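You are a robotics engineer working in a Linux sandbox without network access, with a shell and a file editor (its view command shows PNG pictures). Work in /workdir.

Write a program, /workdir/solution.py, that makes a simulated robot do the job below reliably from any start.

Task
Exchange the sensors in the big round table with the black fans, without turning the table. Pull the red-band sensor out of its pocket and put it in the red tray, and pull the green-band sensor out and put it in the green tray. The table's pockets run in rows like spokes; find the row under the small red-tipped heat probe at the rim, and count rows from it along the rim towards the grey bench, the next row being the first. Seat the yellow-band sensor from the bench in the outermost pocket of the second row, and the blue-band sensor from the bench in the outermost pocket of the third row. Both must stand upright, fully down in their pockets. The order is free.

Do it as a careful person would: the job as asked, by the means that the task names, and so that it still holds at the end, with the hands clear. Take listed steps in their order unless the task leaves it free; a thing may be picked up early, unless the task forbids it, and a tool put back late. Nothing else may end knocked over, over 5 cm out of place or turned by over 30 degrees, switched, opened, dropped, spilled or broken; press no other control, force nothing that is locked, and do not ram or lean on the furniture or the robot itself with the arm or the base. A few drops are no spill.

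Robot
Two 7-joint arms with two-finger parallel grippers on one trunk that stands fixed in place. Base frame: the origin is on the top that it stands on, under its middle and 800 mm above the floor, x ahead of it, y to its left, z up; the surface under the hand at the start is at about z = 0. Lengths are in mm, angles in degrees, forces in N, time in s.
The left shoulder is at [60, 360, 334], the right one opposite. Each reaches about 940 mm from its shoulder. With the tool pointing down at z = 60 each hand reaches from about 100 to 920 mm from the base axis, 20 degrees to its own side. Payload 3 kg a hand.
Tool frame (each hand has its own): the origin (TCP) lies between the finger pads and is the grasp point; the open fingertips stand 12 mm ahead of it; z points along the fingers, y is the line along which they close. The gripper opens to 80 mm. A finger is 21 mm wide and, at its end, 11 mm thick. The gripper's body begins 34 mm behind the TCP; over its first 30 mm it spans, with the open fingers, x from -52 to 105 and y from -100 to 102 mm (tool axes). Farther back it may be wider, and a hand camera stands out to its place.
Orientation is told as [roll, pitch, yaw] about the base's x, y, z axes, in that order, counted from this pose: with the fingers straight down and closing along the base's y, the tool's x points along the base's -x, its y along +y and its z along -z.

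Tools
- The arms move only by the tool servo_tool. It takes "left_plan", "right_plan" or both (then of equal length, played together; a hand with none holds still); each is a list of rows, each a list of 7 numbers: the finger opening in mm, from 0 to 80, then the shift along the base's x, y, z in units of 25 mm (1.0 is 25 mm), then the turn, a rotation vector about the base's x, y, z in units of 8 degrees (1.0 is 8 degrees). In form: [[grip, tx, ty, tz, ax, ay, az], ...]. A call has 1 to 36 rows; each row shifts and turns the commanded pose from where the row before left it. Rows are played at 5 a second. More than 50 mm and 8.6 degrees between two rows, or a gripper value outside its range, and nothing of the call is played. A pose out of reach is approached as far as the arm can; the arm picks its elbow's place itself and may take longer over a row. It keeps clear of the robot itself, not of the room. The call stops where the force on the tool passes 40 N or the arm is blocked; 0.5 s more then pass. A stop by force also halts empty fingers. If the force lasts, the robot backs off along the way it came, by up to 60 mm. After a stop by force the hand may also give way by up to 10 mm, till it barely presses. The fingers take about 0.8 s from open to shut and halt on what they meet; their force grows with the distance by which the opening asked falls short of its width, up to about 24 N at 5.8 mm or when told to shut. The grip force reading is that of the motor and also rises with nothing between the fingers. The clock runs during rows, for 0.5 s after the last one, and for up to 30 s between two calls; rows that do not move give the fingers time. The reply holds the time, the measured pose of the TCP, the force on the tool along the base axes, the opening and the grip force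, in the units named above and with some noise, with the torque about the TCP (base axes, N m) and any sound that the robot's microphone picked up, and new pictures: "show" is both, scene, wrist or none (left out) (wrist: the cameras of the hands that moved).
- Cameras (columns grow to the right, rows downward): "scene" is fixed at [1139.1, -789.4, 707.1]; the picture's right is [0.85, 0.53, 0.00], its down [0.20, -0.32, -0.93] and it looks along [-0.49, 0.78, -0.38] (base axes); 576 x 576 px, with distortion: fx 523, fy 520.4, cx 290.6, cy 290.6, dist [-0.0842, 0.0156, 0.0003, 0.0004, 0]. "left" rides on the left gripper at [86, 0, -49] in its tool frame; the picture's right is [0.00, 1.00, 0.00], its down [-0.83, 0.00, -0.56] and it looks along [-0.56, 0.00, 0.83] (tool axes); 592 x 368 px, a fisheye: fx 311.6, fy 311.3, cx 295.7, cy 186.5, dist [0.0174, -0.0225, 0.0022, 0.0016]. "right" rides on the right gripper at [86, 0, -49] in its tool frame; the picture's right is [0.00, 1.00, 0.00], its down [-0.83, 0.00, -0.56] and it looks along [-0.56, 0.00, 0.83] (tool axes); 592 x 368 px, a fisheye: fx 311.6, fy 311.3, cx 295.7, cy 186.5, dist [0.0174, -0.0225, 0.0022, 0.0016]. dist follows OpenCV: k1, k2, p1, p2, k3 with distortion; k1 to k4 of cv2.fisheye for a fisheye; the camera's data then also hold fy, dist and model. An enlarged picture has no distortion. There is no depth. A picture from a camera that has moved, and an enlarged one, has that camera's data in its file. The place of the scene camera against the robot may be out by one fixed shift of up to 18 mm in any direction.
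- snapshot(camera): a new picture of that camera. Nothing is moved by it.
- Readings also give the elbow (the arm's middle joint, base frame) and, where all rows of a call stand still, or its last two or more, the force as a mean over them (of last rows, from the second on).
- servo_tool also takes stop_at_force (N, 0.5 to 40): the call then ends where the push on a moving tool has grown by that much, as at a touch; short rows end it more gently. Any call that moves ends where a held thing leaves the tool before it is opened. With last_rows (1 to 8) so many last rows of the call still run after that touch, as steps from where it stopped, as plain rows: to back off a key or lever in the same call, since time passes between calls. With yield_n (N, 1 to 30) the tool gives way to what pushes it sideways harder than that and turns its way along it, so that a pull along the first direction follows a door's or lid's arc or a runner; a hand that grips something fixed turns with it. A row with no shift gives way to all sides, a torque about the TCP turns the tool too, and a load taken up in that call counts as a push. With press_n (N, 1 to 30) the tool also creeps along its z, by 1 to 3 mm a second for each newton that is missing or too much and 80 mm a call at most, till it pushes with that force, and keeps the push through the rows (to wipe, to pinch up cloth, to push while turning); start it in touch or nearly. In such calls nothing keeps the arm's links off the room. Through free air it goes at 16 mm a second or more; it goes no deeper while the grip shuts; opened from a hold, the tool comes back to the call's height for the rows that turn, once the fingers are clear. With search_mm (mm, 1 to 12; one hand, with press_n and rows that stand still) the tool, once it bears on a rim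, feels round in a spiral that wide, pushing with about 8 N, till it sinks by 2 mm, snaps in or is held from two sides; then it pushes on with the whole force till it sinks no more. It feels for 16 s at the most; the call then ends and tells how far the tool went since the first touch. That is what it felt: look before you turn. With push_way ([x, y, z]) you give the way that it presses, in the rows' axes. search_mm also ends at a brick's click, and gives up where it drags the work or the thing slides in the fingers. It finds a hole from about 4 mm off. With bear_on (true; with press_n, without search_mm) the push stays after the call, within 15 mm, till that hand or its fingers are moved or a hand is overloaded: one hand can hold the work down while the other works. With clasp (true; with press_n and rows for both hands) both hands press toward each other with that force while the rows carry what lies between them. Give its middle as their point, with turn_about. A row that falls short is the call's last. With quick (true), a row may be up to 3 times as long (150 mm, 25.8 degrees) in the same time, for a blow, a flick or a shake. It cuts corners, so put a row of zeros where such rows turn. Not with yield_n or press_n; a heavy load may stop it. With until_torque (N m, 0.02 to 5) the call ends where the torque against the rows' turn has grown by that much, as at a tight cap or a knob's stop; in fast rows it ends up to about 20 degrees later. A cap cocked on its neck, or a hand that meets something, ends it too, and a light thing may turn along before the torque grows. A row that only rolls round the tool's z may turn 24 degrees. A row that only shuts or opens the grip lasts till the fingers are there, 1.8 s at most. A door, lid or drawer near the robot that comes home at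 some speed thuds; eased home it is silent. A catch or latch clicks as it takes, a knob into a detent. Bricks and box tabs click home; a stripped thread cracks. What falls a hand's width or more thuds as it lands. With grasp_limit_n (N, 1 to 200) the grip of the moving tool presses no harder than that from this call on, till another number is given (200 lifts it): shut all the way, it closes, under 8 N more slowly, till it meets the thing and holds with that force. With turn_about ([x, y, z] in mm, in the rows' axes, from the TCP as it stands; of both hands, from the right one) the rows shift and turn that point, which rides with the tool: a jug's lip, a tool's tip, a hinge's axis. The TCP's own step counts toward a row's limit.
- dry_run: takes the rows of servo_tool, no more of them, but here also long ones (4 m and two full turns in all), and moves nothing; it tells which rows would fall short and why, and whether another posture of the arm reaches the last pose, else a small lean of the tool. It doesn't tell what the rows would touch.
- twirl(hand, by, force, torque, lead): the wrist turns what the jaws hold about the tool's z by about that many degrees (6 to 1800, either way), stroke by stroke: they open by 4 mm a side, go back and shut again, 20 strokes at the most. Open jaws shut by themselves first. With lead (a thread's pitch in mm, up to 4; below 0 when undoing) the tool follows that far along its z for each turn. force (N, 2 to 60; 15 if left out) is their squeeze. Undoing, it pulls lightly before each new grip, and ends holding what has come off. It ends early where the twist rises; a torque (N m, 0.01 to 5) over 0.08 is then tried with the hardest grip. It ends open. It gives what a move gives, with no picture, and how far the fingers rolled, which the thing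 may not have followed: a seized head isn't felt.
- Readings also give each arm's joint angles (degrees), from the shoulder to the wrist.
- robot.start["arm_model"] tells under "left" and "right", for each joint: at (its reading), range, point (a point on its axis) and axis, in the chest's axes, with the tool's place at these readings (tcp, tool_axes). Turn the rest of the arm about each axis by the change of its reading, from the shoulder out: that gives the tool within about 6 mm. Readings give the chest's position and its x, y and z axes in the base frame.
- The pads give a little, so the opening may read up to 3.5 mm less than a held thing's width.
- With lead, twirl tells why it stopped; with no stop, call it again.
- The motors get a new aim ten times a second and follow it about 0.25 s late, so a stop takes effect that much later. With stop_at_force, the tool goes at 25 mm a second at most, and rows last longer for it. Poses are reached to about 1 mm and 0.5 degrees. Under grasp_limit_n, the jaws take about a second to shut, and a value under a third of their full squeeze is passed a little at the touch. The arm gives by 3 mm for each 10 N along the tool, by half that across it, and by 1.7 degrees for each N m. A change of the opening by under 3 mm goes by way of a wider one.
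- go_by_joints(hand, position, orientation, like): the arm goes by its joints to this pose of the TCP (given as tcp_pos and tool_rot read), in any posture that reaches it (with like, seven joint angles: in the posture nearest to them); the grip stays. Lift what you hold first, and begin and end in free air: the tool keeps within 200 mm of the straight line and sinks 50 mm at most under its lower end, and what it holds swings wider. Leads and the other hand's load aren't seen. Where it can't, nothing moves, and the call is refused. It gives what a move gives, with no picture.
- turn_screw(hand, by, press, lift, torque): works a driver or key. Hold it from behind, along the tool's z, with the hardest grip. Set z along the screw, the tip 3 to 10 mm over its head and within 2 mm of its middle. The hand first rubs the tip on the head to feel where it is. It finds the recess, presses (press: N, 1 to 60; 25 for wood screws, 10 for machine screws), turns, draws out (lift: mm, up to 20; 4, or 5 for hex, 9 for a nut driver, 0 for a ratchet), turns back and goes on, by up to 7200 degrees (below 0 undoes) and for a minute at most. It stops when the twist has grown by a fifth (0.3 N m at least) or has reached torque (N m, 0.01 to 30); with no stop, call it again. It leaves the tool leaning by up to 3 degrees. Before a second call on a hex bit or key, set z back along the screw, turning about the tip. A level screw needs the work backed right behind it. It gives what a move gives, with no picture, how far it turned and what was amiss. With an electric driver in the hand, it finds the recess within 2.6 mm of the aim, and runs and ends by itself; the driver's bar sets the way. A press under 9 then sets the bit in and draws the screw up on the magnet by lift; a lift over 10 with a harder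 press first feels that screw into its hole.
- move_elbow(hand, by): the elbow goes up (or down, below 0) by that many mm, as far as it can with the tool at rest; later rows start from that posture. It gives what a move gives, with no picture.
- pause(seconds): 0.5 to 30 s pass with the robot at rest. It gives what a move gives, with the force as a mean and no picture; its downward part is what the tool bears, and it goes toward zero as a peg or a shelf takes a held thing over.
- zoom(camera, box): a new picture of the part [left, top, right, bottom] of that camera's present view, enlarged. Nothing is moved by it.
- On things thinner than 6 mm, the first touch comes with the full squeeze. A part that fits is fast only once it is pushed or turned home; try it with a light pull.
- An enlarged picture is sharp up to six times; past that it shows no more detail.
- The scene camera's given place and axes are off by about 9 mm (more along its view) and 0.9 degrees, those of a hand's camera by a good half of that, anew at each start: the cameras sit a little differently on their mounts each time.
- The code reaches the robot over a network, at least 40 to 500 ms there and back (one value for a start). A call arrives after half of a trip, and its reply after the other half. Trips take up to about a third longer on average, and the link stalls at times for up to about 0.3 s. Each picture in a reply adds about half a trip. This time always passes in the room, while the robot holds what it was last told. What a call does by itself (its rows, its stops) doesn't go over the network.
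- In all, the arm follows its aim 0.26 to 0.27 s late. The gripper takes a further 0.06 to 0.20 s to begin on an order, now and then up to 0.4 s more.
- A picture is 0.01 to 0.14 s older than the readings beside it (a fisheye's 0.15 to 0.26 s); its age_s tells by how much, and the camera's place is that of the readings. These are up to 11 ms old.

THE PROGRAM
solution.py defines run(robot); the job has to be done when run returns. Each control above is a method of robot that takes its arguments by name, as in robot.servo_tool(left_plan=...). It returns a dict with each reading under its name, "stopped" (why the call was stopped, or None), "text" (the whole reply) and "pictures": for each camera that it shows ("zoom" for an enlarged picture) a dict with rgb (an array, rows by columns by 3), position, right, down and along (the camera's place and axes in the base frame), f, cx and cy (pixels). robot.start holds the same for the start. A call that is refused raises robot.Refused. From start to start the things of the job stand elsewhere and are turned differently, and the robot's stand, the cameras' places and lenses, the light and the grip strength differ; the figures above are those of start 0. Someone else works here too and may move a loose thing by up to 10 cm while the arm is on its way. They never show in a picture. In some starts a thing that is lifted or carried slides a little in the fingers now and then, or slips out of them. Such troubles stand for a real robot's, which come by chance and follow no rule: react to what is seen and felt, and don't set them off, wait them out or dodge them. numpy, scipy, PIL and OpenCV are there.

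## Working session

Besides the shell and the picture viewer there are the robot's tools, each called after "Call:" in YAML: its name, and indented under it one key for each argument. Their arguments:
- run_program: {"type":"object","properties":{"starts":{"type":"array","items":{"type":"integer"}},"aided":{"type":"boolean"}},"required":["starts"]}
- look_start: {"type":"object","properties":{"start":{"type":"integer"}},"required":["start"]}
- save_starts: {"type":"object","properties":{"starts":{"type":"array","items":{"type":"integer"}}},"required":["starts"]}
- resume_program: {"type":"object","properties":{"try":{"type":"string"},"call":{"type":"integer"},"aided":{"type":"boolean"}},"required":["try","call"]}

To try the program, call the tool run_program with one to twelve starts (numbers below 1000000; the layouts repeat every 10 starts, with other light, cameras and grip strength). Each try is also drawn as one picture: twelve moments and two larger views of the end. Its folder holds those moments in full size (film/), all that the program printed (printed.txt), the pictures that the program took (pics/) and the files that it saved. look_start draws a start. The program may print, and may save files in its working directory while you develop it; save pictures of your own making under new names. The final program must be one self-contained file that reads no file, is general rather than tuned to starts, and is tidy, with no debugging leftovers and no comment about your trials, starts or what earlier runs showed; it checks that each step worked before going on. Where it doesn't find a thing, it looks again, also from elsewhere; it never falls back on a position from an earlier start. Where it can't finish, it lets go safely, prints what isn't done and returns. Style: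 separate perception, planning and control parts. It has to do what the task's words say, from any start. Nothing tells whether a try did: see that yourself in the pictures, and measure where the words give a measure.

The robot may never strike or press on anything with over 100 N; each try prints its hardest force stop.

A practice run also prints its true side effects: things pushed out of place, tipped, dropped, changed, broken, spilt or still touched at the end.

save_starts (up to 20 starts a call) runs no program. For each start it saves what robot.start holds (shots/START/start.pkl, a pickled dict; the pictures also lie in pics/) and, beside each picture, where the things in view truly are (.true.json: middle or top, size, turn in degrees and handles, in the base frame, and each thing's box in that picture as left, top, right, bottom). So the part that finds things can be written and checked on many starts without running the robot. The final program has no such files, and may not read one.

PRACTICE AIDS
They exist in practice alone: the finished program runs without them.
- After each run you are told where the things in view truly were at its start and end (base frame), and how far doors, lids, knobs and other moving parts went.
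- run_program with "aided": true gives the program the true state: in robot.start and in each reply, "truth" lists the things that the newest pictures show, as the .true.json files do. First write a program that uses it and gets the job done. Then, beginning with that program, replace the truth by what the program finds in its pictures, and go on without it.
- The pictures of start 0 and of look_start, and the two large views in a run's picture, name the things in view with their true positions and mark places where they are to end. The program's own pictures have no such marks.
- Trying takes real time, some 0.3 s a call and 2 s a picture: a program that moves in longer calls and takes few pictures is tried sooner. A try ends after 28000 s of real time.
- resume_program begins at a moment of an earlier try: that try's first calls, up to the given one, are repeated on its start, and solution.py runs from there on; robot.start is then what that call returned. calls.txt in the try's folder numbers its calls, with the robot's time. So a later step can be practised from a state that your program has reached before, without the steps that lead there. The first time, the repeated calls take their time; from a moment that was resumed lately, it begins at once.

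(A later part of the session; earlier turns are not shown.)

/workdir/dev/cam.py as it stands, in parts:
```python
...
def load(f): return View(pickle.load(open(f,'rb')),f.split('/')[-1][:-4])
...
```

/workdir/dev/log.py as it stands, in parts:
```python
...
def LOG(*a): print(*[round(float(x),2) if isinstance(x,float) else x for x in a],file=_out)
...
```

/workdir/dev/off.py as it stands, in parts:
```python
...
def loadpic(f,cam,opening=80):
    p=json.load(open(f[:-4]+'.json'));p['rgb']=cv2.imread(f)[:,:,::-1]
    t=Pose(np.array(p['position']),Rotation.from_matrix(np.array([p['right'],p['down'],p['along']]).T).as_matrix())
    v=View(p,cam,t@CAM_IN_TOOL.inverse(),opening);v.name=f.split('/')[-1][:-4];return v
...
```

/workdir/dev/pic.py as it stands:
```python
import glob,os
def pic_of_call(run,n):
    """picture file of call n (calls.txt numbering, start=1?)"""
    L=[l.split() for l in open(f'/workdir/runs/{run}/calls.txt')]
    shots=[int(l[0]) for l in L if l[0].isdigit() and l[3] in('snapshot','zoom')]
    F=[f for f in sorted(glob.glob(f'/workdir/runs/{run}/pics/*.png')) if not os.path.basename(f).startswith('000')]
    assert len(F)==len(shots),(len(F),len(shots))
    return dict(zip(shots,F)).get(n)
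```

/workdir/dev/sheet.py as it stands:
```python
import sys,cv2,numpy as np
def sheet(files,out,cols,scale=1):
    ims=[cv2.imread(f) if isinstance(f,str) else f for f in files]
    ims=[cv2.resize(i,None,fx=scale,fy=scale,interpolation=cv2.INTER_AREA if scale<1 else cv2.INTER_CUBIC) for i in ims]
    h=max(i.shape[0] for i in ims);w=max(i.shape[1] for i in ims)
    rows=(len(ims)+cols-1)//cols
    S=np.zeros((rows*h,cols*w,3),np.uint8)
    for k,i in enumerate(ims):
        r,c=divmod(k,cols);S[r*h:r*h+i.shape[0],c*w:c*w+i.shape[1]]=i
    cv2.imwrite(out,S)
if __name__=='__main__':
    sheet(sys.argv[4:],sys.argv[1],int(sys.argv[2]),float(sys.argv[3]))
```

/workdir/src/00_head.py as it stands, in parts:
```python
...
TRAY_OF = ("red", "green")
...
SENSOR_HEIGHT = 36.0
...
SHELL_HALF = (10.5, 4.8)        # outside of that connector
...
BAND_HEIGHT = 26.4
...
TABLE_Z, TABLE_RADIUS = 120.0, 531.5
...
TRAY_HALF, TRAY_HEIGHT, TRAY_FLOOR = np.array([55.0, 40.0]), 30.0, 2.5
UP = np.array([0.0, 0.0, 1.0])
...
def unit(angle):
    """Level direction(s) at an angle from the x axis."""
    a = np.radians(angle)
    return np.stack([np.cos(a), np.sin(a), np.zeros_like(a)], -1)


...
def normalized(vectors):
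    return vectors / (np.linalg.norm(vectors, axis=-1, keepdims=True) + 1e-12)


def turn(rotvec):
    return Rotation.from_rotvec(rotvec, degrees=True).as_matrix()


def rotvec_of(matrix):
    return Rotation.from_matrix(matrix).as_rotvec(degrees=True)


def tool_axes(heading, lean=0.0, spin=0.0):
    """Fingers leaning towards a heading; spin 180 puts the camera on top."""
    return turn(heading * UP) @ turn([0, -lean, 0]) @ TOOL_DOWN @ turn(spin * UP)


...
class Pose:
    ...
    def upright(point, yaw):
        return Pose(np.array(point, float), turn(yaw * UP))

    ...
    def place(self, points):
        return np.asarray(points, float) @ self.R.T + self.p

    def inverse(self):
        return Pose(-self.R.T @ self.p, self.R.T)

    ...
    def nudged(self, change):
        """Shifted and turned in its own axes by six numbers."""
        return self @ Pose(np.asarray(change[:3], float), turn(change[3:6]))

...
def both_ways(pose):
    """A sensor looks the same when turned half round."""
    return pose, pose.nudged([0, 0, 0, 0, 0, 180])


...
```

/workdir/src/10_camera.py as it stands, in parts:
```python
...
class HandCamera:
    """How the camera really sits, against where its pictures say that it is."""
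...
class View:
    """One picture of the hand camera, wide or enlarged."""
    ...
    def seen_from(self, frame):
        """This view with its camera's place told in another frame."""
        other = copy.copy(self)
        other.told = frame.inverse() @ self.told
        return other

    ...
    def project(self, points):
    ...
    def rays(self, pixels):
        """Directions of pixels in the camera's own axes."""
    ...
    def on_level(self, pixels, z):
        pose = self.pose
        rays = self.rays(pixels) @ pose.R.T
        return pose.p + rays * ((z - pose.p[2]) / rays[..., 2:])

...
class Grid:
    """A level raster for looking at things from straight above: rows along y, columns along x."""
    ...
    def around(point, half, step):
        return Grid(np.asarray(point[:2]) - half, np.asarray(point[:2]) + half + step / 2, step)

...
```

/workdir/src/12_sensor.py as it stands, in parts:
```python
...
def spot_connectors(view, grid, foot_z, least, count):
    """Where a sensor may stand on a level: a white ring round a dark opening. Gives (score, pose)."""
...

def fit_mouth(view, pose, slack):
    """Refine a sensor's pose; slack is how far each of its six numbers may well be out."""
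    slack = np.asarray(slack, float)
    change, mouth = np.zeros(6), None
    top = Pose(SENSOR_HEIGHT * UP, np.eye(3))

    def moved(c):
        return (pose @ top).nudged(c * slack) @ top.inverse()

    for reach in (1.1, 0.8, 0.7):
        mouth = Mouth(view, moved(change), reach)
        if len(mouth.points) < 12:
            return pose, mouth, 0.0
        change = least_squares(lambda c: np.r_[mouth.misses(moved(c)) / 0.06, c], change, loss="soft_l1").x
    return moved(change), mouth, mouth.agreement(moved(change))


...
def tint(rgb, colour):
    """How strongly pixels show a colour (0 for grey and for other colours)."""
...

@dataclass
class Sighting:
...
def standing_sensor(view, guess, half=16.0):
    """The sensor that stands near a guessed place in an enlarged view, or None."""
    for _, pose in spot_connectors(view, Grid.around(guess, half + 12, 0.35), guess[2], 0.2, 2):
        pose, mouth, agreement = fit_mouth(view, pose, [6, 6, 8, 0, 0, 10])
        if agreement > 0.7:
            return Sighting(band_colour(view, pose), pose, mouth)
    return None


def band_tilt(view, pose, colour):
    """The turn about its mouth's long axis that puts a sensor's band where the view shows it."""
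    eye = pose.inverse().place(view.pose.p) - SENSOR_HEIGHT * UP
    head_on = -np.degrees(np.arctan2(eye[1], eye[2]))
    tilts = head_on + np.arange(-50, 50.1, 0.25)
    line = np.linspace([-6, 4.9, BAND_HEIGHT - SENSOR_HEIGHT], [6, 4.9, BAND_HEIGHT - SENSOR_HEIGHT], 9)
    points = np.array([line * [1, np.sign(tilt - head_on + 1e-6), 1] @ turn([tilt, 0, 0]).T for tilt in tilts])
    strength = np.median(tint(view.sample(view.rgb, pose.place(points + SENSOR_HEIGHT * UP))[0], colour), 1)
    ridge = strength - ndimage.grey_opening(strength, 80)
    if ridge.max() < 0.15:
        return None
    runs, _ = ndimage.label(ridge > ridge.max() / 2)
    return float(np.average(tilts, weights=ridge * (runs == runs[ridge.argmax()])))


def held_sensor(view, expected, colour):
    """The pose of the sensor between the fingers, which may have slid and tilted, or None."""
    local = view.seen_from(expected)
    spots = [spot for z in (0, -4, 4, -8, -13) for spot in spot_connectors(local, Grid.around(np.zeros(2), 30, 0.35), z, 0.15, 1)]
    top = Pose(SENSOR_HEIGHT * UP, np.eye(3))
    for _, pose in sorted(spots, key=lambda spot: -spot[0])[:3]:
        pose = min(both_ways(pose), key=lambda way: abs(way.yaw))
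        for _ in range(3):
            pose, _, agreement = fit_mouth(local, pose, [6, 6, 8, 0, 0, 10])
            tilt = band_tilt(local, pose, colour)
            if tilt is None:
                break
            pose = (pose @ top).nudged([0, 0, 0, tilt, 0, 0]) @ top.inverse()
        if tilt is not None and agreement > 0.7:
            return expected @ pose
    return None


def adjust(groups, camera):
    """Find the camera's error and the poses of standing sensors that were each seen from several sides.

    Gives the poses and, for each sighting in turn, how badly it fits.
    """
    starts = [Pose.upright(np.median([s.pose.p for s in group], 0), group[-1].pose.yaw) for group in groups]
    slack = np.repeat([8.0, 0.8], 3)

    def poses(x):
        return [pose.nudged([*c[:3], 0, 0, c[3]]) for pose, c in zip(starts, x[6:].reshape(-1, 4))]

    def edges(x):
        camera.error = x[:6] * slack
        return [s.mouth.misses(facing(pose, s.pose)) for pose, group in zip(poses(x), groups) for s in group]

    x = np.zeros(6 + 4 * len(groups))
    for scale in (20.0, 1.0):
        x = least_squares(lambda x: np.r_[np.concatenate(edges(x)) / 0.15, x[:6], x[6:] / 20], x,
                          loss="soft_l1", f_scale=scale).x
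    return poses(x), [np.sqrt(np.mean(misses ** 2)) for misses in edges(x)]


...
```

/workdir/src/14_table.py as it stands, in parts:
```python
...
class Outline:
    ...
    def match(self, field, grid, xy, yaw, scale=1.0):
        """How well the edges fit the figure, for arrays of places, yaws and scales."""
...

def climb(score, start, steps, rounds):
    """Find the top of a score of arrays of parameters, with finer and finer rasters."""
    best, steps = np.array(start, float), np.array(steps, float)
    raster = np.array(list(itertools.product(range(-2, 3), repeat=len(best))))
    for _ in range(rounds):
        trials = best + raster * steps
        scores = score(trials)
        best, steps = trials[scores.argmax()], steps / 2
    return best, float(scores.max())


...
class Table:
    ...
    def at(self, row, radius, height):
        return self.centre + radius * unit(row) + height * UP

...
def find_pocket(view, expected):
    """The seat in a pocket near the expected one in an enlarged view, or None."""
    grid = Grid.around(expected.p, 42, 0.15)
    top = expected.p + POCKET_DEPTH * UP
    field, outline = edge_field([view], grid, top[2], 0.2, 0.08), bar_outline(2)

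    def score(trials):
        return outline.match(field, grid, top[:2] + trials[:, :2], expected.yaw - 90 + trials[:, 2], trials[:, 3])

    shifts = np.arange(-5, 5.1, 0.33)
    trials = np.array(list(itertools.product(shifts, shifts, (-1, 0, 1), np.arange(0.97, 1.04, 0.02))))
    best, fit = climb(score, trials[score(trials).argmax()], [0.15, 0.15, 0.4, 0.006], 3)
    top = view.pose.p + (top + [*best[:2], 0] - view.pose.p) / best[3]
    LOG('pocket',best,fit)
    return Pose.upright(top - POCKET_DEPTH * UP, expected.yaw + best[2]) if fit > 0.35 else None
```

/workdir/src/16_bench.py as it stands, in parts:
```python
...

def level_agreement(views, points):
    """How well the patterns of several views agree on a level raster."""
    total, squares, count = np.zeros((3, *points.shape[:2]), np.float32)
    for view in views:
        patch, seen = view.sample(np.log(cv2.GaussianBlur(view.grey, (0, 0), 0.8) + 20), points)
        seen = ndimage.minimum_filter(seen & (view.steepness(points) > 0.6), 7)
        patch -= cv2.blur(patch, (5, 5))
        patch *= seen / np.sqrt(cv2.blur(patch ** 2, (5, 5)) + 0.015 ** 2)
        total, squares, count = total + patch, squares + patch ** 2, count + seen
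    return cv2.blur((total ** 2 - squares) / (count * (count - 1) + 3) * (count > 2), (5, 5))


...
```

View /workdir/dev/a.png

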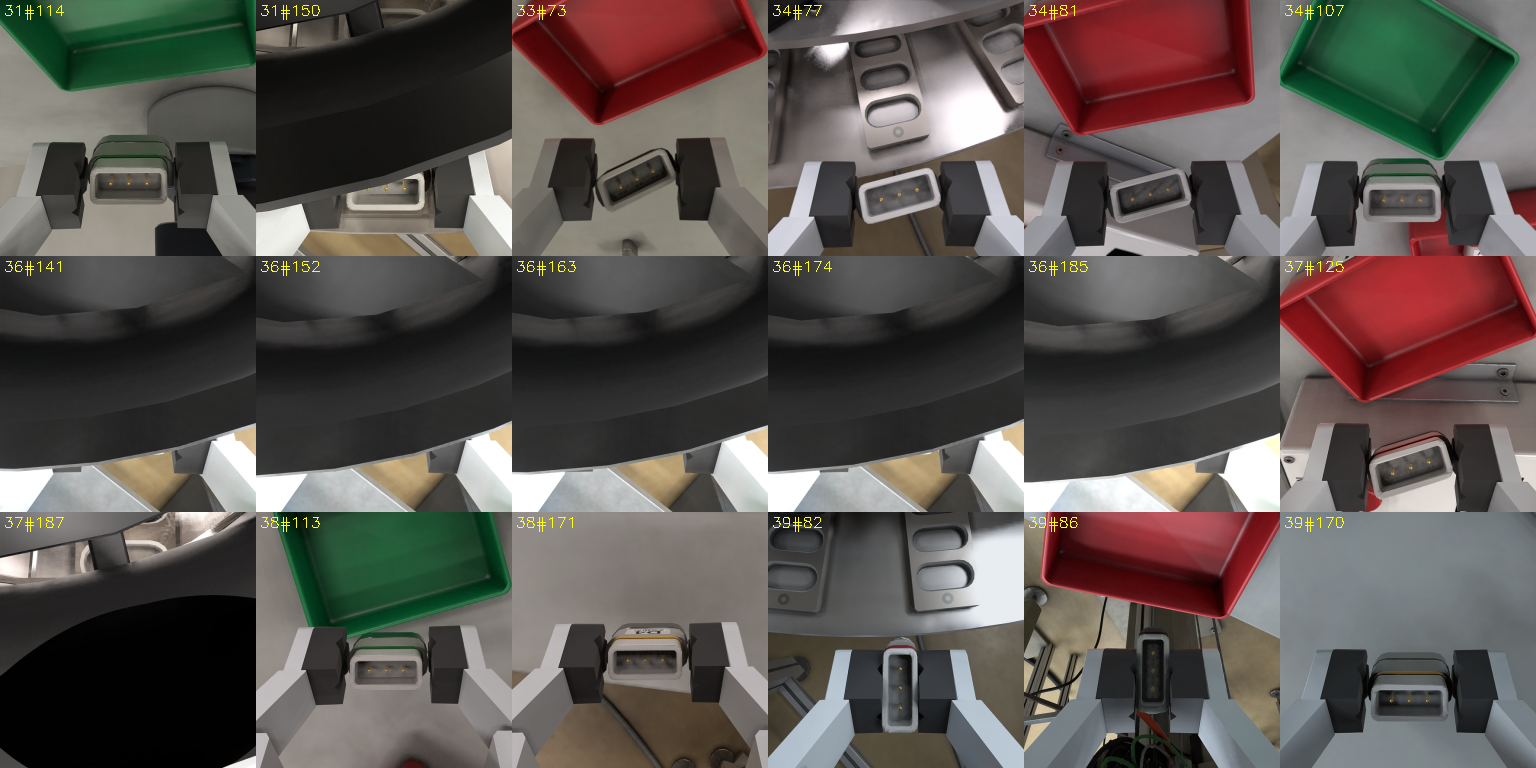

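```bash
cd /workdir; grep -H -E "confirm .* False|found|STOP" runs/010*/log.txt | grep -v "changed by as much" | cut -c1-200; for s in 31 36 37 38; do echo == $s; grep -E "close|load|release" runs/010_start$s/log.txt | cut -c1-100; done
```

```text
runs/010_start33/log.txt:  #155 t311 STOP stopped in row 8 (left hand): the held thing left the tool; the commanded pose is now the measured one at [568.1 493.5  91. ] short [3.4 0.9 4. ] F [0.3 1.1 0
runs/010_start39/log.txt:  #171 t362 STOP stopped (left hand): the held thing left the tool; the commanded pose is now the measured one at [506.2 295.3  93.4] short [364.9  -0.5 124.9] F [-0.8 -1.3  0
== 31
#80 t181 close red True w26.1 h32 l50 load [-21.4  -0.   22. ] q[   7.   73.   -1.   41.  -52.   35.
  #84 load True [-21.1   1.4  22.5] [ 0.8  0.2 -0.6] w26.1 at [931.1 281.3 182.2] y139.9 t0.3
  #88 load True [-20.2   0.6  23.1] [ 3.5  0.9 -2.6] w25.6 at [375.8 126.9  85.5] y85.2 t49.1
#91 t207 release [375.6 127.3  10.8] y85.2 t49.1
#106 t234 close green True w26.8 h20 l45 load [-19.8  -0.   23.8] q[ -18.   44.   -0.   91.  -79.   
  #110 load True [-19.8   1.5  23.9] [-0.2 -0.   0.2] w26.8 at [785.7 507.  184.4] y109.8 t0.1
  #114 load False [-19.8   1.5  23.9] [-0.2 -0.   0.2] w26.8 at [152.1   7.3  81.7] y72.0 t60.0
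#117 t260 release [140.6  11.8  10.8] y72.0 t60.0
#133 t290 close yellow True w27.1 h-122 l40 load [-18.   -0.   25.4] q[ -8.  40.  -1. 109.  34.  64.
  #137 load True [-18.   -1.   25.4] [-0.2 -0.2  0.2] w27.1 at [600.6 379.8  64.5] y148.0 t0.3
  #143 load True [-18.1   1.4  24.6] [-0.3  0.1  0.3] w27.1 at [874.7 345.4 188.2] y-53.0 t0.2
  #146 load True [-18.2   1.2  24.3] [-0.3 -0.6  0.4] w27.1 at [901.3 366.9 146.1] y-51.4 t0.7
  #150 load False [-18.2   1.2  24.3] [-0.3 -0.6  0.4] w27.1 at [901.5 365.2 125.2] y-51.5 t0.3
#151 t325 release [901.5 365.2 125.2] y-51.5 t0.3
#169 t355 close blue True w27.1 h108 l40 load [-18.   -0.   25.4] q[ 23.  44.  -1. 100. -32.  68. -2
  #173 load True [-19.8   0.3  27.2] [ 0.   0.7 -0. ] w27.1 at [616.3 198.4  62.1] y17.9 t0.7
  #178 load True [-17.6   1.1  26.3] [-0.   0.2  0.1] w27.1 at [827.3 425.3 190. ] y-63.0 t0.5
  #181 load True [-17.6   1.5  26. ] [-0.1 -0.3  0.2] w27.1 at [854.2 440.  146.3] y-62.6 t0.4
  #185 load True [-17.4   1.5  26. ] [-0.2 -0.4  0.2] w27.1 at [853.8 440.  125.2] y-62.2 t0.2
#186 t385 release [853.8 440.  125.2] y-62.2 t0.2
== 36
#76 t159 close red True w25.6 h27 l65 load [-25.4  -0.   15.8] q[ 14.  77.  -2.  37. -77.  36. -84.]
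  #80 load True [-26.3   0.1  16.4] [-0.1 -0.2 -0.1] w25.6 at [918.6 183.5 169.5] y138.9 t0.3
  #84 load True [-26.9  -1.1  17.8] [-0.6 -0.   0.3] w25.6 at [489.3   0.2  87.1] y-132.9 t64.9
#87 t183 release [489.9  -0.9  11.8] y-132.9 t64.9
#102 t209 close green True w26.9 h20 l45 load [-19.8  -0.   23.8] q[ -8.  41.  -2.  94. -85.   7. -8
  #106 load True [-18.1   0.2  23.7] [ 0.   0.4 -0. ] w26.9 at [786.2 408.5 186.1] y109.8 t0.3
  #110 load True [-17.9   0.7  23.9] [ 0.1  0.8 -0.1] w26.9 at [412.1 174.7  82.2] y98.9 t44.1
#113 t233 release [412.5 174.2   8.6] y98.9 t44.1
#129 t258 close yellow True w26.9 h10 l30 load [-14.   -0.   28.2] q[  11.   26.   -0.  134. -130.  
  #133 load True [-13.8   0.9  28.1] [-0.   0.8  0.1] w26.9 at [497.5 241.3  67.5] y100.2 t0.7
  #138 load True [-13.8   0.2  28.1] [-0.1  0.9  0.1] w26.9 at [876.6 252.2 192.2] y126.5 t0.3
  #141 load False [-13.8   0.2  28.1] [-0.1  0.9  0.1] w26.9 at [898.6 267.1 144. ] y128.4 t0.2
  #144 load True [-13.8  -0.2  28.1] [-0.   0.8  0.1] w26.9 at [879.7 251.9 193.9] y128.6 t0.3
  #149 load True [-13.8   0.1  28.4] [-0.  1.  0.] w26.9 at [877.4 251.2 192.3] y126.8 t0.4
  #152 load False [-13.8   0.1  28.4] [-0.  1.  0.] w26.9 at [900.7 266.1 144.2] y128.5 t0.3
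  #155 load True [-13.8  -0.   28.4] [-0.1  0.9  0.2] w26.9 at [880.4 250.1 194.3] y128.2 t0.3
  #160 load True [-13.5   0.2  28. ] [-0.1  0.8  0.1] w26.9 at [877.8 251.4 192.6] y126.9 t0.2
  #163 load False [-13.5   0.2  28. ] [-0.1  0.8  0.1] w26.9 at [899.4 266.8 144.6] y128.5 t0.3
  #166 load True [-13.8   0.   28.2] [-0.   0.8  0. ] w26.9 at [879.6 250.5 192.7] y128.6 t0.3
  #171 load True [-14.   -0.1  28.1] [-0.   0.9  0.1] w26.9 at [877.4 250.9 193. ] y126.7 t0.2
  #174 load False [-14.   -0.1  28.1] [-0.   0.9  0.1] w26.9 at [900.  266.2 145.1] y128.4 t0.2
  #177 load True [-13.7  -0.1  28.3] [-0.1  0.9  0.1] w26.9 at [880.9 251.  193.4] y128.3 t0.1
  #182 load True [-13.7   0.3  27.4] [-0.1  0.5  0.1] w26.9 at [877.1 251.5 193.5] y127.0 t0.3
  #185 load False [-13.7   0.3  27.4] [-0.1  0.5  0.1] w26.9 at [900.3 267.2 144.2] y128.5 t0.1
== 37
#117 t300 close red True w25.7 h34 l55 load [-22.9  -0.   20.1] q[  4.  70.  -3.  46. -63.  31. -96.
  #121 load True [-22.1  -1.5  18.7] [ 0.5  0.4 -0.2] w25.4 at [925.9 332.7 178.7] y139.5 t0.3
  #125 load False [-22.1  -1.5  18.7] [ 0.5  0.4 -0.2] w25.4 at [546.8 118.3  86.3] y-169.5 t54.6
#128 t326 release [547.2 117.5  12. ] y-169.5 t54.6
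#144 t354 close green True w26.3 h20 l45 load [-19.8  -0.   23.8] q[ -22.   46.    0.   90.  -68.   
  #148 load True [-19.1  -1.1  23.6] [ 0.2  0.3 -0.2] w26.3 at [785.2 560.8 185.7] y109.9 t0.3
  #152 load True [-18.7  -0.7  25.1] [ 0.   0.4 -0. ] w26.3 at [128.4 132.8  66.7] y-156.8 t4.6
#155 t392 release [115.7 160.9   5.2] y-156.8 t4.5
#171 t418 close yellow True w26.8 h-132 l40 load [-18.   -0.   25.4] q[ 12.  19.   0. 151.  51.  46.
  #175 load True [-19.    1.3  26. ] [-0.1  1.1  0.1] w26.8 at [369.3 248.4  62.7] y137.7 t1.2
  #180 load True [-17.   -1.1  25.2] [-0.1  0.3  0.2] w26.8 at [875.5 402.9 189.5] y-51.5 t0.5
  #183 load True [-17.8  -1.   24.6] [-0.1 -0.9  0.2] w26.8 at [898.8 417.8 145.5] y-51.5 t0.9
  #187 load False [-17.8  -1.   24.6] [-0.1 -0.9  0.2] w26.8 at [899.8 417.1 124.8] y-51.4 t0.2
#188 t452 release [899.8 417.1 124.8] y-51.4 t0.2
#206 t484 close blue True w26.8 h-85 l40 load [-18.   -0.   25.4] q[-47.  21.  -1. 145.  38.  50.  1
  #210 load True [-18.8   0.5  25.1] [ 0.1  0.5 -0.2] w26.8 at [322.5 595.4  65.1] y5.4 t0.4
  #216 load True [-17.8  -1.2  25.4] [ 0.   0.5 -0. ] w26.8 at [824.8 479.4 188. ] y118.2 t0.2
  #219 load True [-17.8  -1.4  25.6] [ 0.   0.2 -0. ] w26.8 at [852.4 492.7 145. ] y117.9 t0.2
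  #223 load True [-17.7  -1.   25.3] [-0. -0.  0.] w26.8 at [852.7 491.2 124.7] y117.8 t0.4
#224 t520 release [852.7 491.2 124.7] y117.8 t0.4
== 38
#75 t183 close red True w25.9 h31 l50 load [-21.4  -0.   22. ] q[  6.  57.  -1.  68. -68.  29. -89.]
  #79 load True [-21.3   0.3  22.7] [ 0.6  0.6 -0.2] w25.9 at [880.4 284.4 179.6] y139.3 t0.8
  #83 load True [-22.8   0.2  21.3] [ 0.6  0.5 -0.3] w25.9 at [508.  164.8  87.4] y-63.4 t49.5
#86 t211 release [508.3 165.2  12.6] y-63.4 t49.5
#101 t242 close green True w27.1 h20 l40 load [-18.   -0.   25.4] q[ -20.   37.    0.  103.  -71.   
  #105 load True [-18.7   0.2  25.3] [-0.   0.3  0. ] w27.1 at [740.3 510.1 186.7] y109.9 t0.2
  #109 load True [-1.   1.7 31.2] [-0.1 31.8  0. ] w27.1 at [299.6 189.7  77. ] y-116.5 t21.7
  #113 load False [-1.   1.7 31.2] [-0.1 31.8  0. ] w27.1 at [305.3 188.6  74.5] y-102.2 t21.7
#116 t287 release [282.7 193.4   8.2] y-102.1 t21.7
#132 t316 close blue True w27.0 h53 l40 load [-18.   -0.   25.4] q[  8.  28.  -0. 132. -94.  34. -31
  #136 load True [-18.1   0.6  26.5] [-0.1  0.3  0.1] w27.0 at [547.3 307.8  62.4] y142.4 t0.4
  #141 load True [-17.3   0.5  26. ] [-0.1  0.3  0.2] w27.0 at [776.6 427.4 188. ] y117.5 t0.2
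  #144 load True [-17.3  -0.1  25.5] [-0.1  0.1  0.1] w27.0 at [803.2 440.7 144.5] y117.5 t0.2
  #148 load True [-17.3   0.1  25.5] [-0.1  0.   0.1] w27.0 at [803.8 440.4 124.1] y117.6 t0.2
#149 t351 release [803.8 440.4 124.1] y117.6 t0.2
#167 t384 close yellow True w26.9 h-173 l40 load [-18.   -0.   25.4] q[ -6.  40.  -0. 107.   1.  73.
  #171 load False [-18.   -0.   25.4] [0. 0. 0.] w26.9 at [569.3 412.3  63.2] y97.2 t0.3
  #177 load True [-16.7   0.2  27.1] [-0.1  0.6  0.2] w26.9 at [827.8 349.1 186.7] y-52.6 t0.8
  #180 load True [-17.1   0.4  26.3] [-0.1 -0.1  0.1] w26.9 at [851.6 367.6 144. ] y-51.6 t0.6
  #184 load True [-16.9   0.4  26.5] [-0.  -0.2  0. ] w26.9 at [852.9 367.4 124.2] y-51.5 t0.2
#185 t420 release [852.9 367.4 124.2] y-51.5 t0.2
```

```bash
cd /workdir; cat > dev/t20.py <<'E'
exec(open('dev/off.py').read())
from pic import pic_of_call
import re,os
def nums(s): return [float(x) for x in re.findall(r'-?\d+\.?\d*',s)]
def cases(runs):
    for run in runs:
        cam=HandCamera();cam.error=np.load(f'runs/{run}/err.npy')
        for l in open(f'runs/{run}/log.txt'):
            m=re.match(r'#\d+ t\d+ close (\w+) True w(\S+) h(\S+) l(\S+)',l)
            if m: colour,w,lean=m[1],float(m[2]),float(m[4]);side=90 if w>15 else 0
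            m=re.match(r'  #(\d+) load (\w+) \[(.*?)\] \[(.*?)\] w(\S+)',l)
            if m:
                f=pic_of_call(run,int(m[1]));k=int(os.path.basename(f)[:3])
                wide=[g for g in sorted(glob.glob(f'runs/{run}/pics/*_left.png')) if int(os.path.basename(g)[:3])<k][-1]
                hand=loadpic(wide,cam).hand
                p=json.load(open(f[:-4]+'.json'));p['rgb']=cv2.imread(f)[:,:,::-1]
                v=View(p,cam,hand,float(m[5]));ax=tool_axes(side,lean,180)
                yield run[-2:]+'#'+m[1],m[2],colour,v,hand@Pose(np.array([0,0,28.])-4*ax[:,2],ax).inverse()
if __name__=='__main__':
  runs=[d.split('/')[1] for d in sorted(glob.glob('runs/009*')+glob.glob('runs/010*'))]
  for name,ok,colour,v,exp in cases(runs):
    if ok=='True' and name!='38#109':continue
    local=v.seen_from(exp)
    spots=[s for z in(0,-4,4,-8,-13) for s in spot_connectors(local,Grid.around(np.zeros(2),30,.35),z,-.5,1)]
    out=[]
    for sc,pose in sorted(spots,key=lambda s:-s[0])[:2]:
        pose=min(both_ways(pose),key=lambda w:abs(w.yaw));pose,_,a=fit_mouth(local,pose,[6,6,8,0,0,10]);out.append((round(sc,2),pose.p.round(1),round(a,2),band_tilt(local,pose,colour)))
    print(name,colour,out)
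E
python dev/t20.py
```

```text
20#209 yellow [(0.71, array([-0. ,  1.5, -2.7]), np.float64(0.69), 1.8774734099516073), (0.66, array([-0. ,  1.5, -2.7]), np.float64(0.69), 1.8784019298657926)]
31#114 green [(0.65, array([ 0.1, -0.3, -1.1]), np.float64(0.62), 6.253394202391572), (0.63, array([-0.8,  3.7, 15.5]), np.float64(0.55), 1.2226661589642243)]
31#150 yellow [(0.34, array([ 1.2, -2. ,  5.4]), np.float64(0.38), None), (0.3, array([ 1.4, -7.1, -5.6]), np.float64(0.21), None)]
33#73 red [(0.75, array([ 0.8, -1.2, -0.1]), np.float64(0.64), None), (0.7, array([ 0.8, -1.2, -0.1]), np.float64(0.64), None)]
34#77 red [(0.77, array([ 0.1, -0.1,  1.2]), np.float64(0.75), None), (0.7, array([ 0.1, -0.1,  1.2]), np.float64(0.75), None)]
34#81 red [(0.79, array([ 0. , -0.2,  0.8]), np.float64(0.72), None), (0.77, array([ 0. , -0.2,  0.8]), np.float64(0.72), None)]
34#107 green [(0.73, array([ 0.1, -0.1,  0.1]), np.float64(0.79), 32.25769589597191), (0.64, array([ 0.1, -0.1,  0.1]), np.float64(0.79), 32.25809747881041)]
36#141 yellow [(0.18, array([ -6.2, -25.1, -13. ]), 0.0, None), (0.18, array([ -5.5, -21.9,  -8. ]), 0.0, None)]
36#152 yellow [(0.19, array([ -4.8, -26.1, -13. ]), 0.0, None), (0.17, array([ -6.2, -23.3,  -8. ]), 0.0, None)]
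36#163 yellow [(0.19, array([ -5.8, -25.8, -13. ]), 0.0, None), (0.17, array([ -6.9, -23. ,  -8. ]), 0.0, None)]
36#174 yellow [(0.18, array([ -5.1, -19.5,  -4. ]), 0.0, None), (0.18, array([ -4.1, -17.4,   0. ]), 0.0, None)]
36#185 yellow [(0.19, array([ -5.1, -24.4,  -8. ]), 0.0, -19.740566536803012), (0.18, array([ -6.5, -27.2, -13. ]), 0.0, None)]
37#125 red [(0.74, array([-0.2, -1.3,  0. ]), 0.0, 2.5681015454420195), (0.72, array([-0.2, -2. , -4. ]), 0.0, 5.053830661827751)]
37#187 yellow [(0.18, array([-26.1,  29.5, -13. ]), 0.0, None), (0.18, array([-21.9,  28.1,  -8. ]), 0.0, None)]
38#109 green [(0.67, array([ 0.3, -2.3, -1.7]), np.float64(0.93), 1.368755509030775), (0.62, array([ 0.2, -2.3, -1.6]), np.float64(0.95), 1.2552605533381287)]
38#113 green [(0.65, array([ 0.2, -2.1, -0.9]), np.float64(0.88), 1.1738634315023804), (0.6, array([ 0.2, -2.2, -1.3]), np.float64(0.86), 1.4134614423951684)]
38#171 yellow [(0.71, array([ 0.2, -0.2, -2.7]), np.float64(0.67), 1.1664745077839138), (0.69, array([ 0.2, -0.2, -2.7]), np.float64(0.67), 1.168528960917452)]
39#82 red [(0.29, array([20.8, -3.4,  4. ]), 0.0, None), (0.23, array([19.7, -4.8, -8. ]), 0.0, None)]
39#86 red [(0.28, array([16. , 32.5, -1.8]), np.float64(0.27), None), (0.21, array([ 18.7,  27.4, -13. ]), 0.0, None)]
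39#170 yellow [(0.77, array([-0.3, -1.2,  1.5]), np.float64(0.52), -1.5400563159555374), (0.73, array([-0.2, -1.3,  1.5]), np.float64(0.6), -1.5196992490292336)]
```

```bash
cd /workdir; python - <<'E'
import sys,re,glob;sys.path.insert(0,'dev')
from pic import *;from sheet import sheet
import cv2
F=[]
for d in sorted(glob.glob('runs/009*')+glob.glob('runs/010*')):
    for l in [l for l in open(d+'/log.txt') if ' release ' in l][:2]:
        n=int(l.split()[0][1:]);f=pic_of_call(d[5:],n+4)
        im=cv2.resize(cv2.imread(f),(256,256),interpolation=cv2.INTER_AREA);cv2.putText(im,d[-2:]+f'#{n+4}',(3,15),0,.5,(0,255,255));F.append(im)
sheet(F,'dev/a.png',6)
E
```

```text
(no output)
```

View /workdir/dev/a.png

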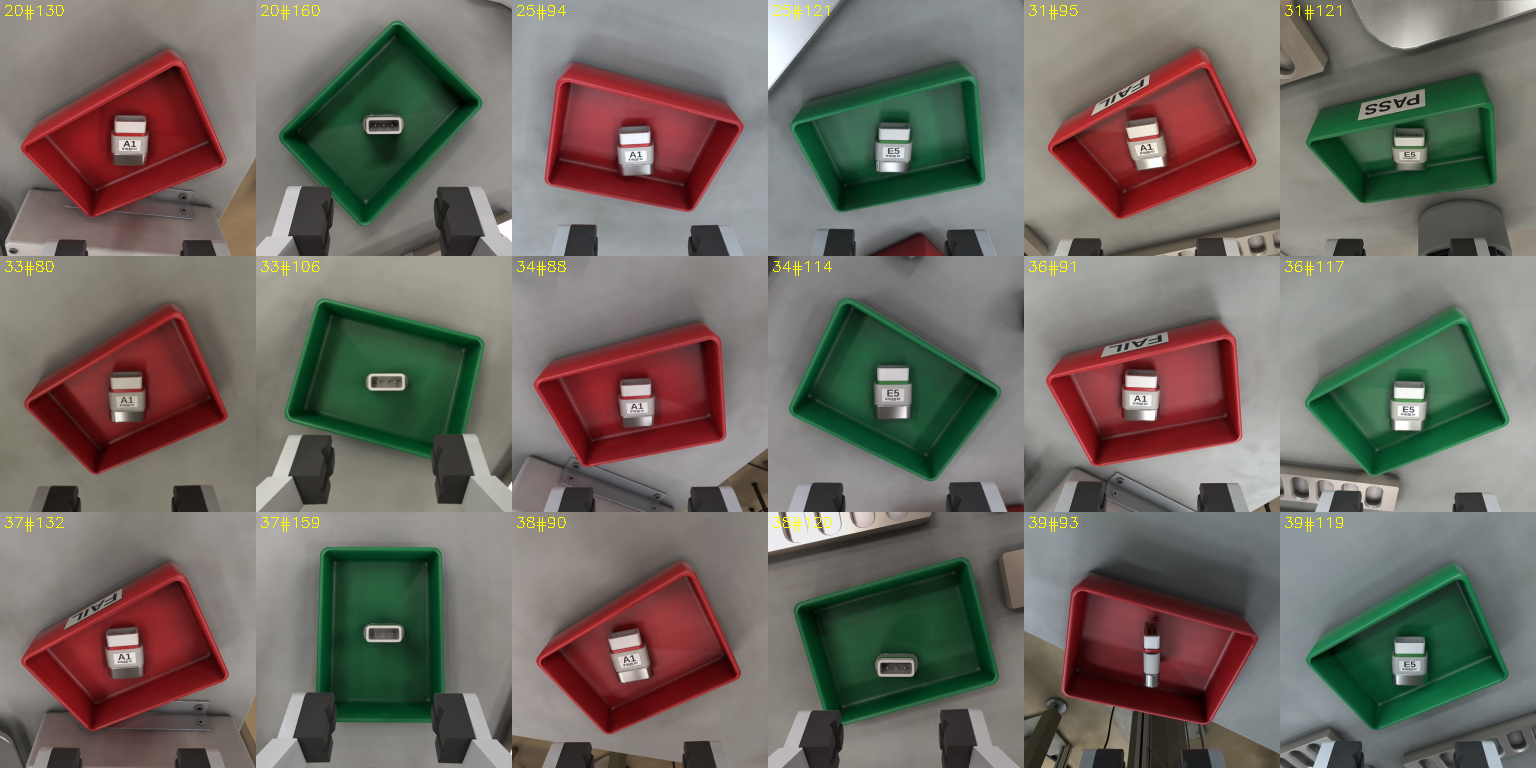

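```bash
cd /workdir; cp -r src dev/src_v1; python - <<'E'
import re
def sub(path,old,new):
    s=open(path).read();assert s.count(old)==1,(path,old,s.count(old));open(path,'w').write(s.replace(old,new))
s=open('src/12_sensor.py').read()
a=s.index('def band_tilt');b=s.index('def adjust')
s=s[:a]+'''def band_tilt(view, pose, colour):
    """The turn about its mouth's long axis that puts a sensor's band where the view shows it."""
    eye = pose.inverse().place(view.pose.p) - SENSOR_HEIGHT * UP
    head_on = -np.degrees(np.arctan2(eye[1], eye[2]))
    aside = np.arange(-55, 55.1, 0.25)
    line = np.linspace([-6, 4.9, BAND_HEIGHT], [6, 4.9, BAND_HEIGHT], 9) - SENSOR_HEIGHT * UP
    points = np.array([line * [1, np.copysign(1, angle), 1] @ turn([head_on + angle, 0, 0]).T for angle in aside])
    strength = np.median(tint(view.sample(view.rgb, pose.place(points + SENSOR_HEIGHT * UP))[0], colour), 1)
    ridge = strength - ndimage.grey_opening(strength, 80)
    runs, count = ndimage.label(ridge > 0.12)
    if not count:
        return head_on      # only from there does the connector hide the band
    ridge *= runs == runs[np.argmin(np.where(runs, np.abs(aside), np.inf))]
    return head_on + np.average(aside, weights=ridge * (ridge > ridge.max() / 2))


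def held_sensor(view, expected, colour):
    """The pose of the sensor between the fingers, which may have slid and tilted, or None."""
    local = view.seen_from(expected)
    local.free = np.ones_like(view.free)
    grid = Grid.around(np.zeros(2), 30, 0.35)
    spots = [spot for z in (0, -4, 4, -8, -13) for spot in spot_connectors(local, grid, z, 0.4, 1)]
    for _, pose in sorted(spots, key=lambda spot: -spot[0])[:3]:
        pose = min(both_ways(pose), key=lambda way: abs(way.yaw))
        for _ in range(3):
            pose, _, agreement = fit_mouth(local, pose)
            pose = about_mouth(pose, [0, 0, 0, band_tilt(local, pose, colour), 0, 0])
        if agreement > 0.5:
            return expected @ pose
    return None


def band_rays(view, colour):
    """Directions from the camera to small patches of a band's colour."""
    patches, count = ndimage.label((tint(cv2.GaussianBlur(view.rgb, (0, 0), 0.6), colour) > 0.2) & view.free)
    areas = np.bincount(patches.ravel())[1:]
    middles = ndimage.center_of_mass(patches > 0, patches, 1 + np.nonzero((areas > 6) & (areas < 400))[0])
    return view.rays(np.reshape(middles, (-1, 2))[:, ::-1]) @ view.pose.R.T


def band_places(view, others, colour):
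    """Points at which both a view and one of some others show a band's colour, the surest first."""
    found = []
    for other in others:
        gap = other.pose.p - view.pose.p
        for ray, other_ray in itertools.product(band_rays(view, colour), band_rays(other, colour)):
            normal = np.cross(ray, other_ray)
            if np.linalg.norm(normal) > 0.2:
                point = view.pose.p + ray * (np.cross(gap, other_ray) @ normal) / (normal @ normal)
                if 0 < point[2] < TABLE_Z + 50:
                    found.append((abs(gap @ normalized(normal)), point))
    return [point for miss, point in sorted(found, key=lambda pair: pair[0]) if miss < 4]


class Lying:
    """The look of a sensor that lies on a face or on an end.

    Its frame: origin on top of the band, x towards the connector, z up.
    """

    def __init__(self, on_face):
        foot, body, shell = (12.0, 13.0, SHELL_HALF[0]) if on_face else (5.0, 5.2, SHELL_HALF[1])
        axes = turn([0, 90, 0]) @ turn([0, 0, 90 if on_face else 0])
        self.sensor = Pose(np.array([-BAND_HEIGHT, 0, -5.2 if on_face else -12.0]), axes)
        self.band = np.linspace([0, 2.5 - shell, 0], [0, shell - 2.5, 0], 9)
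        sides = [np.linspace([start, side * half, -5], [end, side * half, -5], int(end - start))
                 for start, end, half in ((-25, -18, foot), (-15, -3, body), (2.5, 9, shell)) for side in (1, -1)]
        ends = [self.band + [x, 0, -0.5] for x in (-BAND_HEIGHT, SENSOR_HEIGHT - BAND_HEIGHT)]
        self.edges = np.vstack(sides + ends)
        self.across = np.repeat([[0, 0.9, 0], [0.9, 0, 0]], [sum(map(len, sides)), sum(map(len, ends))], 0)

    def scores(self, view, brightness, strength, band, trials):
        """How well trials (shift from a place of the band, and yaw) fit the view: 2 at the most."""
        def sample(image, points):
            turned = points[:, :1, None] * unit(trials[:, 2]) + points[:, 1:2, None] * unit(trials[:, 2] + 90)
            return view.sample(image, band + trials * [1, 1, 0] + turned + points[:, 2:, None] * UP)[0]

        steps = np.abs(sample(brightness, self.edges + self.across) - sample(brightness, self.edges - self.across))
        beside = np.maximum(*(sample(strength, self.band + [x, 0, 0]) for x in (-3.5, 3.5)))
        return np.tanh(steps / 0.15).mean(0) + np.tanh((sample(strength, self.band) - beside) / 0.3).mean(0)


def lying_sensor(view, band, colour):
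    """The pose of a sensor that lies with its band near a point in an enlarged view, or None."""
    brightness, strength = np.log(view.grey + 10), tint(cv2.GaussianBlur(view.rgb, (0, 0), 1.5), colour)
    shifts = np.arange(-6, 6.1, 1.0)
    trials = np.array(list(itertools.product(shifts, shifts, range(0, 360, 5))))
    fits = []
    for rest in Lying(on_face=True), Lying(on_face=False):
        score = functools.partial(rest.scores, view, brightness, strength, band)
        best, fit = climb(score, trials[score(trials).argmax()], [0.5, 0.5, 2.0], 3)
        fits.append((fit, Pose.upright(band + [*best[:2], 0], best[2]) @ rest.sensor))
    fit, pose = max(fits, key=lambda pair: pair[0])
    return pose if fit > 1.2 else None


'''+s[b:]
open('src/12_sensor.py','w').write(s)
sub('src/12_sensor.py','''def fit_mouth(view, pose, slack):
    """Refine a sensor's pose; slack is how far each of its six numbers may well be out."""
    slack = np.asarray(slack, float)
    change, mouth = np.zeros(6), None
    top = Pose(SENSOR_HEIGHT * UP, np.eye(3))

    def moved(c):
        return (pose @ top).nudged(c * slack) @ top.inverse()

''','''def about_mouth(pose, change):
    """A sensor's pose, shifted and turned about its mouth."""
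    top = Pose(SENSOR_HEIGHT * UP, np.eye(3))
    return (pose @ top).nudged(change) @ top.inverse()


def fit_mouth(view, pose):
    """Refine a sensor's place and yaw; also gives the traced mouth and the share of it that fits."""
    change, mouth = np.zeros(4), None

    def moved(c):
        return about_mouth(pose, [6 * c[0], 6 * c[1], 8 * c[2], 0, 0, 10 * c[3]])

''')
sub('src/12_sensor.py','fit_mouth(view, pose, [6, 6, 8, 0, 0, 10])','fit_mouth(view, pose)')
sub('src/14_table.py',"    LOG('pocket',best,fit)\n","")
# move climb to the common part
s=open('src/14_table.py').read();a=s.index('def climb');b=s.index('@dataclass')
open('src/10_camera.py','a').write('\n\n'+s[a:b].rstrip()+'\n');open('src/14_table.py','w').write(s[:a]+s[b:])
sub('src/16_bench.py','def level_agreement','''def tray_holds(view, tray, colour):
    """Whether an enlarged view shows a thing as large as a sensor inside a tray."""
    local = view.seen_from(tray)
    points = Grid(6 - TRAY_HALF, TRAY_HALF - 6, 1.0).at(10)
    rgb, seen = local.sample(cv2.GaussianBlur(view.rgb, (0, 0), 1.5), points)
    at_rim = local.on_level(local.project(points), TRAY_HEIGHT)
    seen &= (np.abs(at_rim[..., :2]) < TRAY_HALF - 6).all(-1)
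    other = seen & (tint(rgb, colour) < 0.1) & (rgb.mean(-1) > 1.2 * np.median(rgb.mean(-1)))
    return bool(60 < other.sum() < 0.6 * seen.sum())


def level_agreement''')
E
cat > dev/t21.py <<'E'
exec(open('dev/t20.py').read().split("if __name__")[0])
runs=[d.split('/')[1] for d in sorted(glob.glob('runs/009*')+glob.glob('runs/010*'))]
for name,ok,colour,v,exp in cases(runs):
    p=held_sensor(v,exp,colour)
    d=p and exp.inverse()@p
    if ok!='True' or p is None or np.abs(d.p).max()>3 or name=='38#109': print(name,ok,colour,d and (d.p.round(1),rotvec_of(d.R).round(1)))
for run in runs:
    cam=HandCamera();cam.error=np.load(f'runs/{run}/err.npy');L=open(f'runs/{run}/log.txt').readlines()
    for c in TRAY_OF:
        i=[i for i,l in enumerate(L) if f' tray {c}' in l]
        if not i: continue
        x=nums(L[i[-1]].split(c)[1]);tray=Pose.upright(x[:3],x[3]);n=int([l for l in L[i[-1]:] if ' release ' in l][0].split()[0][1:])
        out=[]
        for k in(n+4,int(L[i[-1]].split()[0][1:])):
            f=pic_of_call(run,k);p=json.load(open(f[:-4]+'.json'));p['rgb']=cv2.imread(f)[:,:,::-1];v=loadpic(f,cam,38)
            out.append(tray_holds(v,tray,c))
        print(run[-2:],c,out,end='; ')
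E
python dev/t21.py
```

```text
20#149 True green (array([-0.3, -0.5, -6.7]), array([ 1.6, -0. , -0.2]))
20#153 True green (array([ -0.2,   0.2, -10. ]), array([2.4, 0. , 0.7]))
20#209 False yellow (array([ 0.1,  2.6, -1.5]), array([1. , 0. , 0.5]))
20#214 True yellow (array([ -0.2,  -7.2, -11.3]), array([-22.1,  -0. ,  -0.2]))
20#217 True yellow (array([ -0.4,   2.8, -12.8]), array([-6. ,  0. , -0.5]))
20#221 True yellow (array([ -0.5,   2.9, -12.7]), array([-5.8,  0. , -0.5]))
31#114 False green (array([-0.1,  3.5,  2.1]), array([ 4.7, -0. , -1. ]))
31#150 False yellow None
33#69 True red (array([-2.2, 35.2, -5.7]), array([13. ,  1.9, 14.1]))
33#73 False red (array([ 1.5, -2.7, -0.1]), array([-2.7, -0.6, 23.8]))
33#127 True yellow (array([ 0.3,  1. , -3.4]), array([0.9, 0. , 0.1]))
33#134 True yellow (array([ 0.2,  0.4, -3.2]), array([-0.3,  0. , -0.2]))
34#77 False red (array([-0.3,  1.5,  1.4]), array([ 2.6,  0.3, 13.1]))
34#81 False red (array([ 0.2, -0.7,  1.3]), array([-0.7, -0.1, 13.2]))
34#107 False green (array([-0. ,  0.8, -0.1]), array([ 1.5,  0. , -0. ]))
36#80 True red (array([0.2, 1.7, 5.7]), array([ 1.5,  0.3, 23.8]))
36#141 False yellow None
36#144 True yellow (array([ -0.1, -19.1,   5.3]), array([-33.7,   0. ,  -0.2]))
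36#149 True yellow (array([ -0. , -18.5,   4.5]), array([-32.2,   0. ,  -0.3]))
36#152 False yellow None
36#155 True yellow (array([ -0.2, -18.7,   4.8]), array([-32.8,   0.1,  -0.2]))
36#160 True yellow (array([ -0.1, -18.4,   4.7]), array([-32.2,   0. ,  -0.2]))
36#163 False yellow None
36#166 True yellow (array([ -0.2, -20. ,   6. ]), array([-35.5,   0.1,  -0. ]))
36#171 True yellow (array([ -0.1, -18.4,   4.4]), array([-32.1,   0.1,  -0.2]))
36#174 False yellow None
36#177 True yellow (array([ -0.1, -20.2,   5.8]), array([-35.7,   0.1,  -0.1]))
36#182 True yellow (array([ -0.1, -18.4,   4.7]), array([-32.4,   0. ,  -0.2]))
36#185 False yellow None
37#125 False red (array([-0.4, -0.5,  0.7]), array([ 0.6,  0.1, 15.8]))
37#187 False yellow None
38#109 True green (array([ 0.2, -1.5, -1. ]), array([ 1. , -0. , -0.1]))
38#113 False green (array([ 0.2, -1.4, -0.7]), array([ 1.1, -0. , -0.1]))
38#171 False yellow (array([ 0.1,  0.5, -0.9]), array([0.4, 0. , 0. ]))
38#177 True yellow (array([  0.1, -11.8,   1.1]), array([-19.5,   0.1,  -0. ]))
39#82 False red (array([0.5, 0.2, 0. ]), array([ 0.6, -0. , -0.1]))
39#86 False red (array([  0. ,  44. , -21.5]), array([ 16.1,   8.5, -12.8]))
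39#141 True blue (array([ 0.3, -0.5, -3.7]), array([-0.1,  0. , -0.5]))
39#144 True blue (array([ 0.3, -0.7, -3.6]), array([-0.4,  0. , -0.5]))
39#148 True blue (array([ 0.3, -0.6, -3.6]), array([-0.5,  0. , -0.5]))
39#170 False yellow (array([-0.6, -2. ,  3.1]), array([-2.2,  0. , -0.8]))
20 red [True, False]; 20 green [True, True]; 25 red [True, False]; 25 green [True, False]; 31 red [True, False]; 31 green [True, False]; 33 red [True, False]; 33 green [True, False]; 34 red [True, False]; 34 green [True, False]; 36 red [True, False]; 36 green [True, False]; 37 red [True, False]; 37 green [True, True]; 38 red [True, False]; 38 green [True, False]; 39 red [True, False]; 39 green [True, False]; 
```

```bash
cd /workdir; cat > dev/ed.py <<'E'
def sub(path,old,new):
    path='/workdir/src/'+path
    s=open(path).read();assert s.count(old)==1,(path,old,s.count(old));open(path,'w').write(s.replace(old,new))
def between(path,a,b,new):
    path='/workdir/src/'+path
    s=open(path).read();i=s.index(a);j=s.index(b,i) if b else len(s);open(path,'w').write(s[:i]+new+s[j:])
E
python - <<'E'
import sys;sys.path.insert(0,'dev')
from ed import *
between('12_sensor.py','    runs, count = ndimage.label(ridge > 0.12)','def held_sensor','''    if ridge.max() < 0.15:
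        return head_on      # only from there does the connector hide the band
    top = np.argmax(ridge * np.exp(-((head_on + aside) / 30) ** 2))
    runs, _ = ndimage.label(ridge > ridge[top] / 2)
    return head_on + np.average(aside, weights=ridge * (runs == runs[top]))


''')
sub('12_sensor.py','''        if agreement > 0.5:
            return expected @ pose''','''        if agreement > 0.5 and np.linalg.norm(pose.place(SENSOR_HEIGHT * UP) - SENSOR_HEIGHT * UP) < 20:
            return expected @ pose''')
sub('12_sensor.py','Grid.around(np.zeros(2), 30, 0.35)','Grid.around(np.zeros(2), 24, 0.35)')
E
python dev/t21.py | head -n -1
```

```text
20#149 True green (array([-0.3, -0.5, -6.7]), array([ 1.6, -0. , -0.2]))
20#153 True green (array([ -0.2,   0.2, -10. ]), array([2.4, 0. , 0.7]))
20#209 False yellow (array([ 0.1,  2.6, -1.5]), array([1. , 0. , 0.5]))
20#214 True yellow (array([ -0.2,   3.4, -14.2]), array([-4.1, -0. , -0.1]))
20#217 True yellow (array([ -0.4,   2.8, -12.8]), array([-6. ,  0. , -0.5]))
20#221 True yellow (array([ -0.5,   2.9, -12.7]), array([-5.8,  0. , -0.5]))
31#114 False green (array([-0.1,  3.5,  2.1]), array([ 4.7, -0. , -1. ]))
31#150 False yellow None
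33#73 False red (array([ 1.5, -2.7, -0.1]), array([-2.7, -0.6, 23.8]))
33#127 True yellow (array([ 0.3,  1. , -3.4]), array([0.9, 0. , 0.1]))
33#134 True yellow (array([ 0.2,  0.4, -3.2]), array([-0.3,  0. , -0.2]))
34#77 False red (array([ 0.2, -0.5,  1.3]), array([-0.7, -0.1, 13.1]))
34#81 False red (array([ 0.2, -0.7,  1.3]), array([-0.7, -0.1, 13.2]))
34#107 False green (array([-0. ,  0.8, -0.1]), array([ 1.5,  0. , -0. ]))
36#141 False yellow None
36#152 False yellow None
36#163 False yellow None
36#174 False yellow None
36#185 False yellow None
37#125 False red (array([-0.4, -0.5,  0.7]), array([ 0.6,  0.1, 15.8]))
37#187 False yellow None
38#109 True green (array([ 0.2, -1.5, -1. ]), array([ 1. , -0. , -0.1]))
38#113 False green (array([ 0.2, -1.4, -0.7]), array([ 1.1, -0. , -0.1]))
38#171 False yellow (array([ 0.1,  0.5, -0.9]), array([0.4, 0. , 0. ]))
39#82 False red (array([0.5, 0.2, 0. ]), array([ 0.6, -0. , -0.1]))
39#86 False red (array([ 4. , -0.3, -3.9]), array([0.6, 0. , 3.1]))
39#141 True blue (array([ 0.3, -0.5, -3.7]), array([-0.1,  0. , -0.5]))
39#144 True blue (array([ 0.3, -0.7, -3.6]), array([-0.4,  0. , -0.5]))
39#148 True blue (array([ 0.3, -0.6, -3.6]), array([-0.5,  0. , -0.5]))
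39#170 False yellow (array([-0.6, -2.3,  3.1]), array([-2.6,  0. , -0.8]))
```

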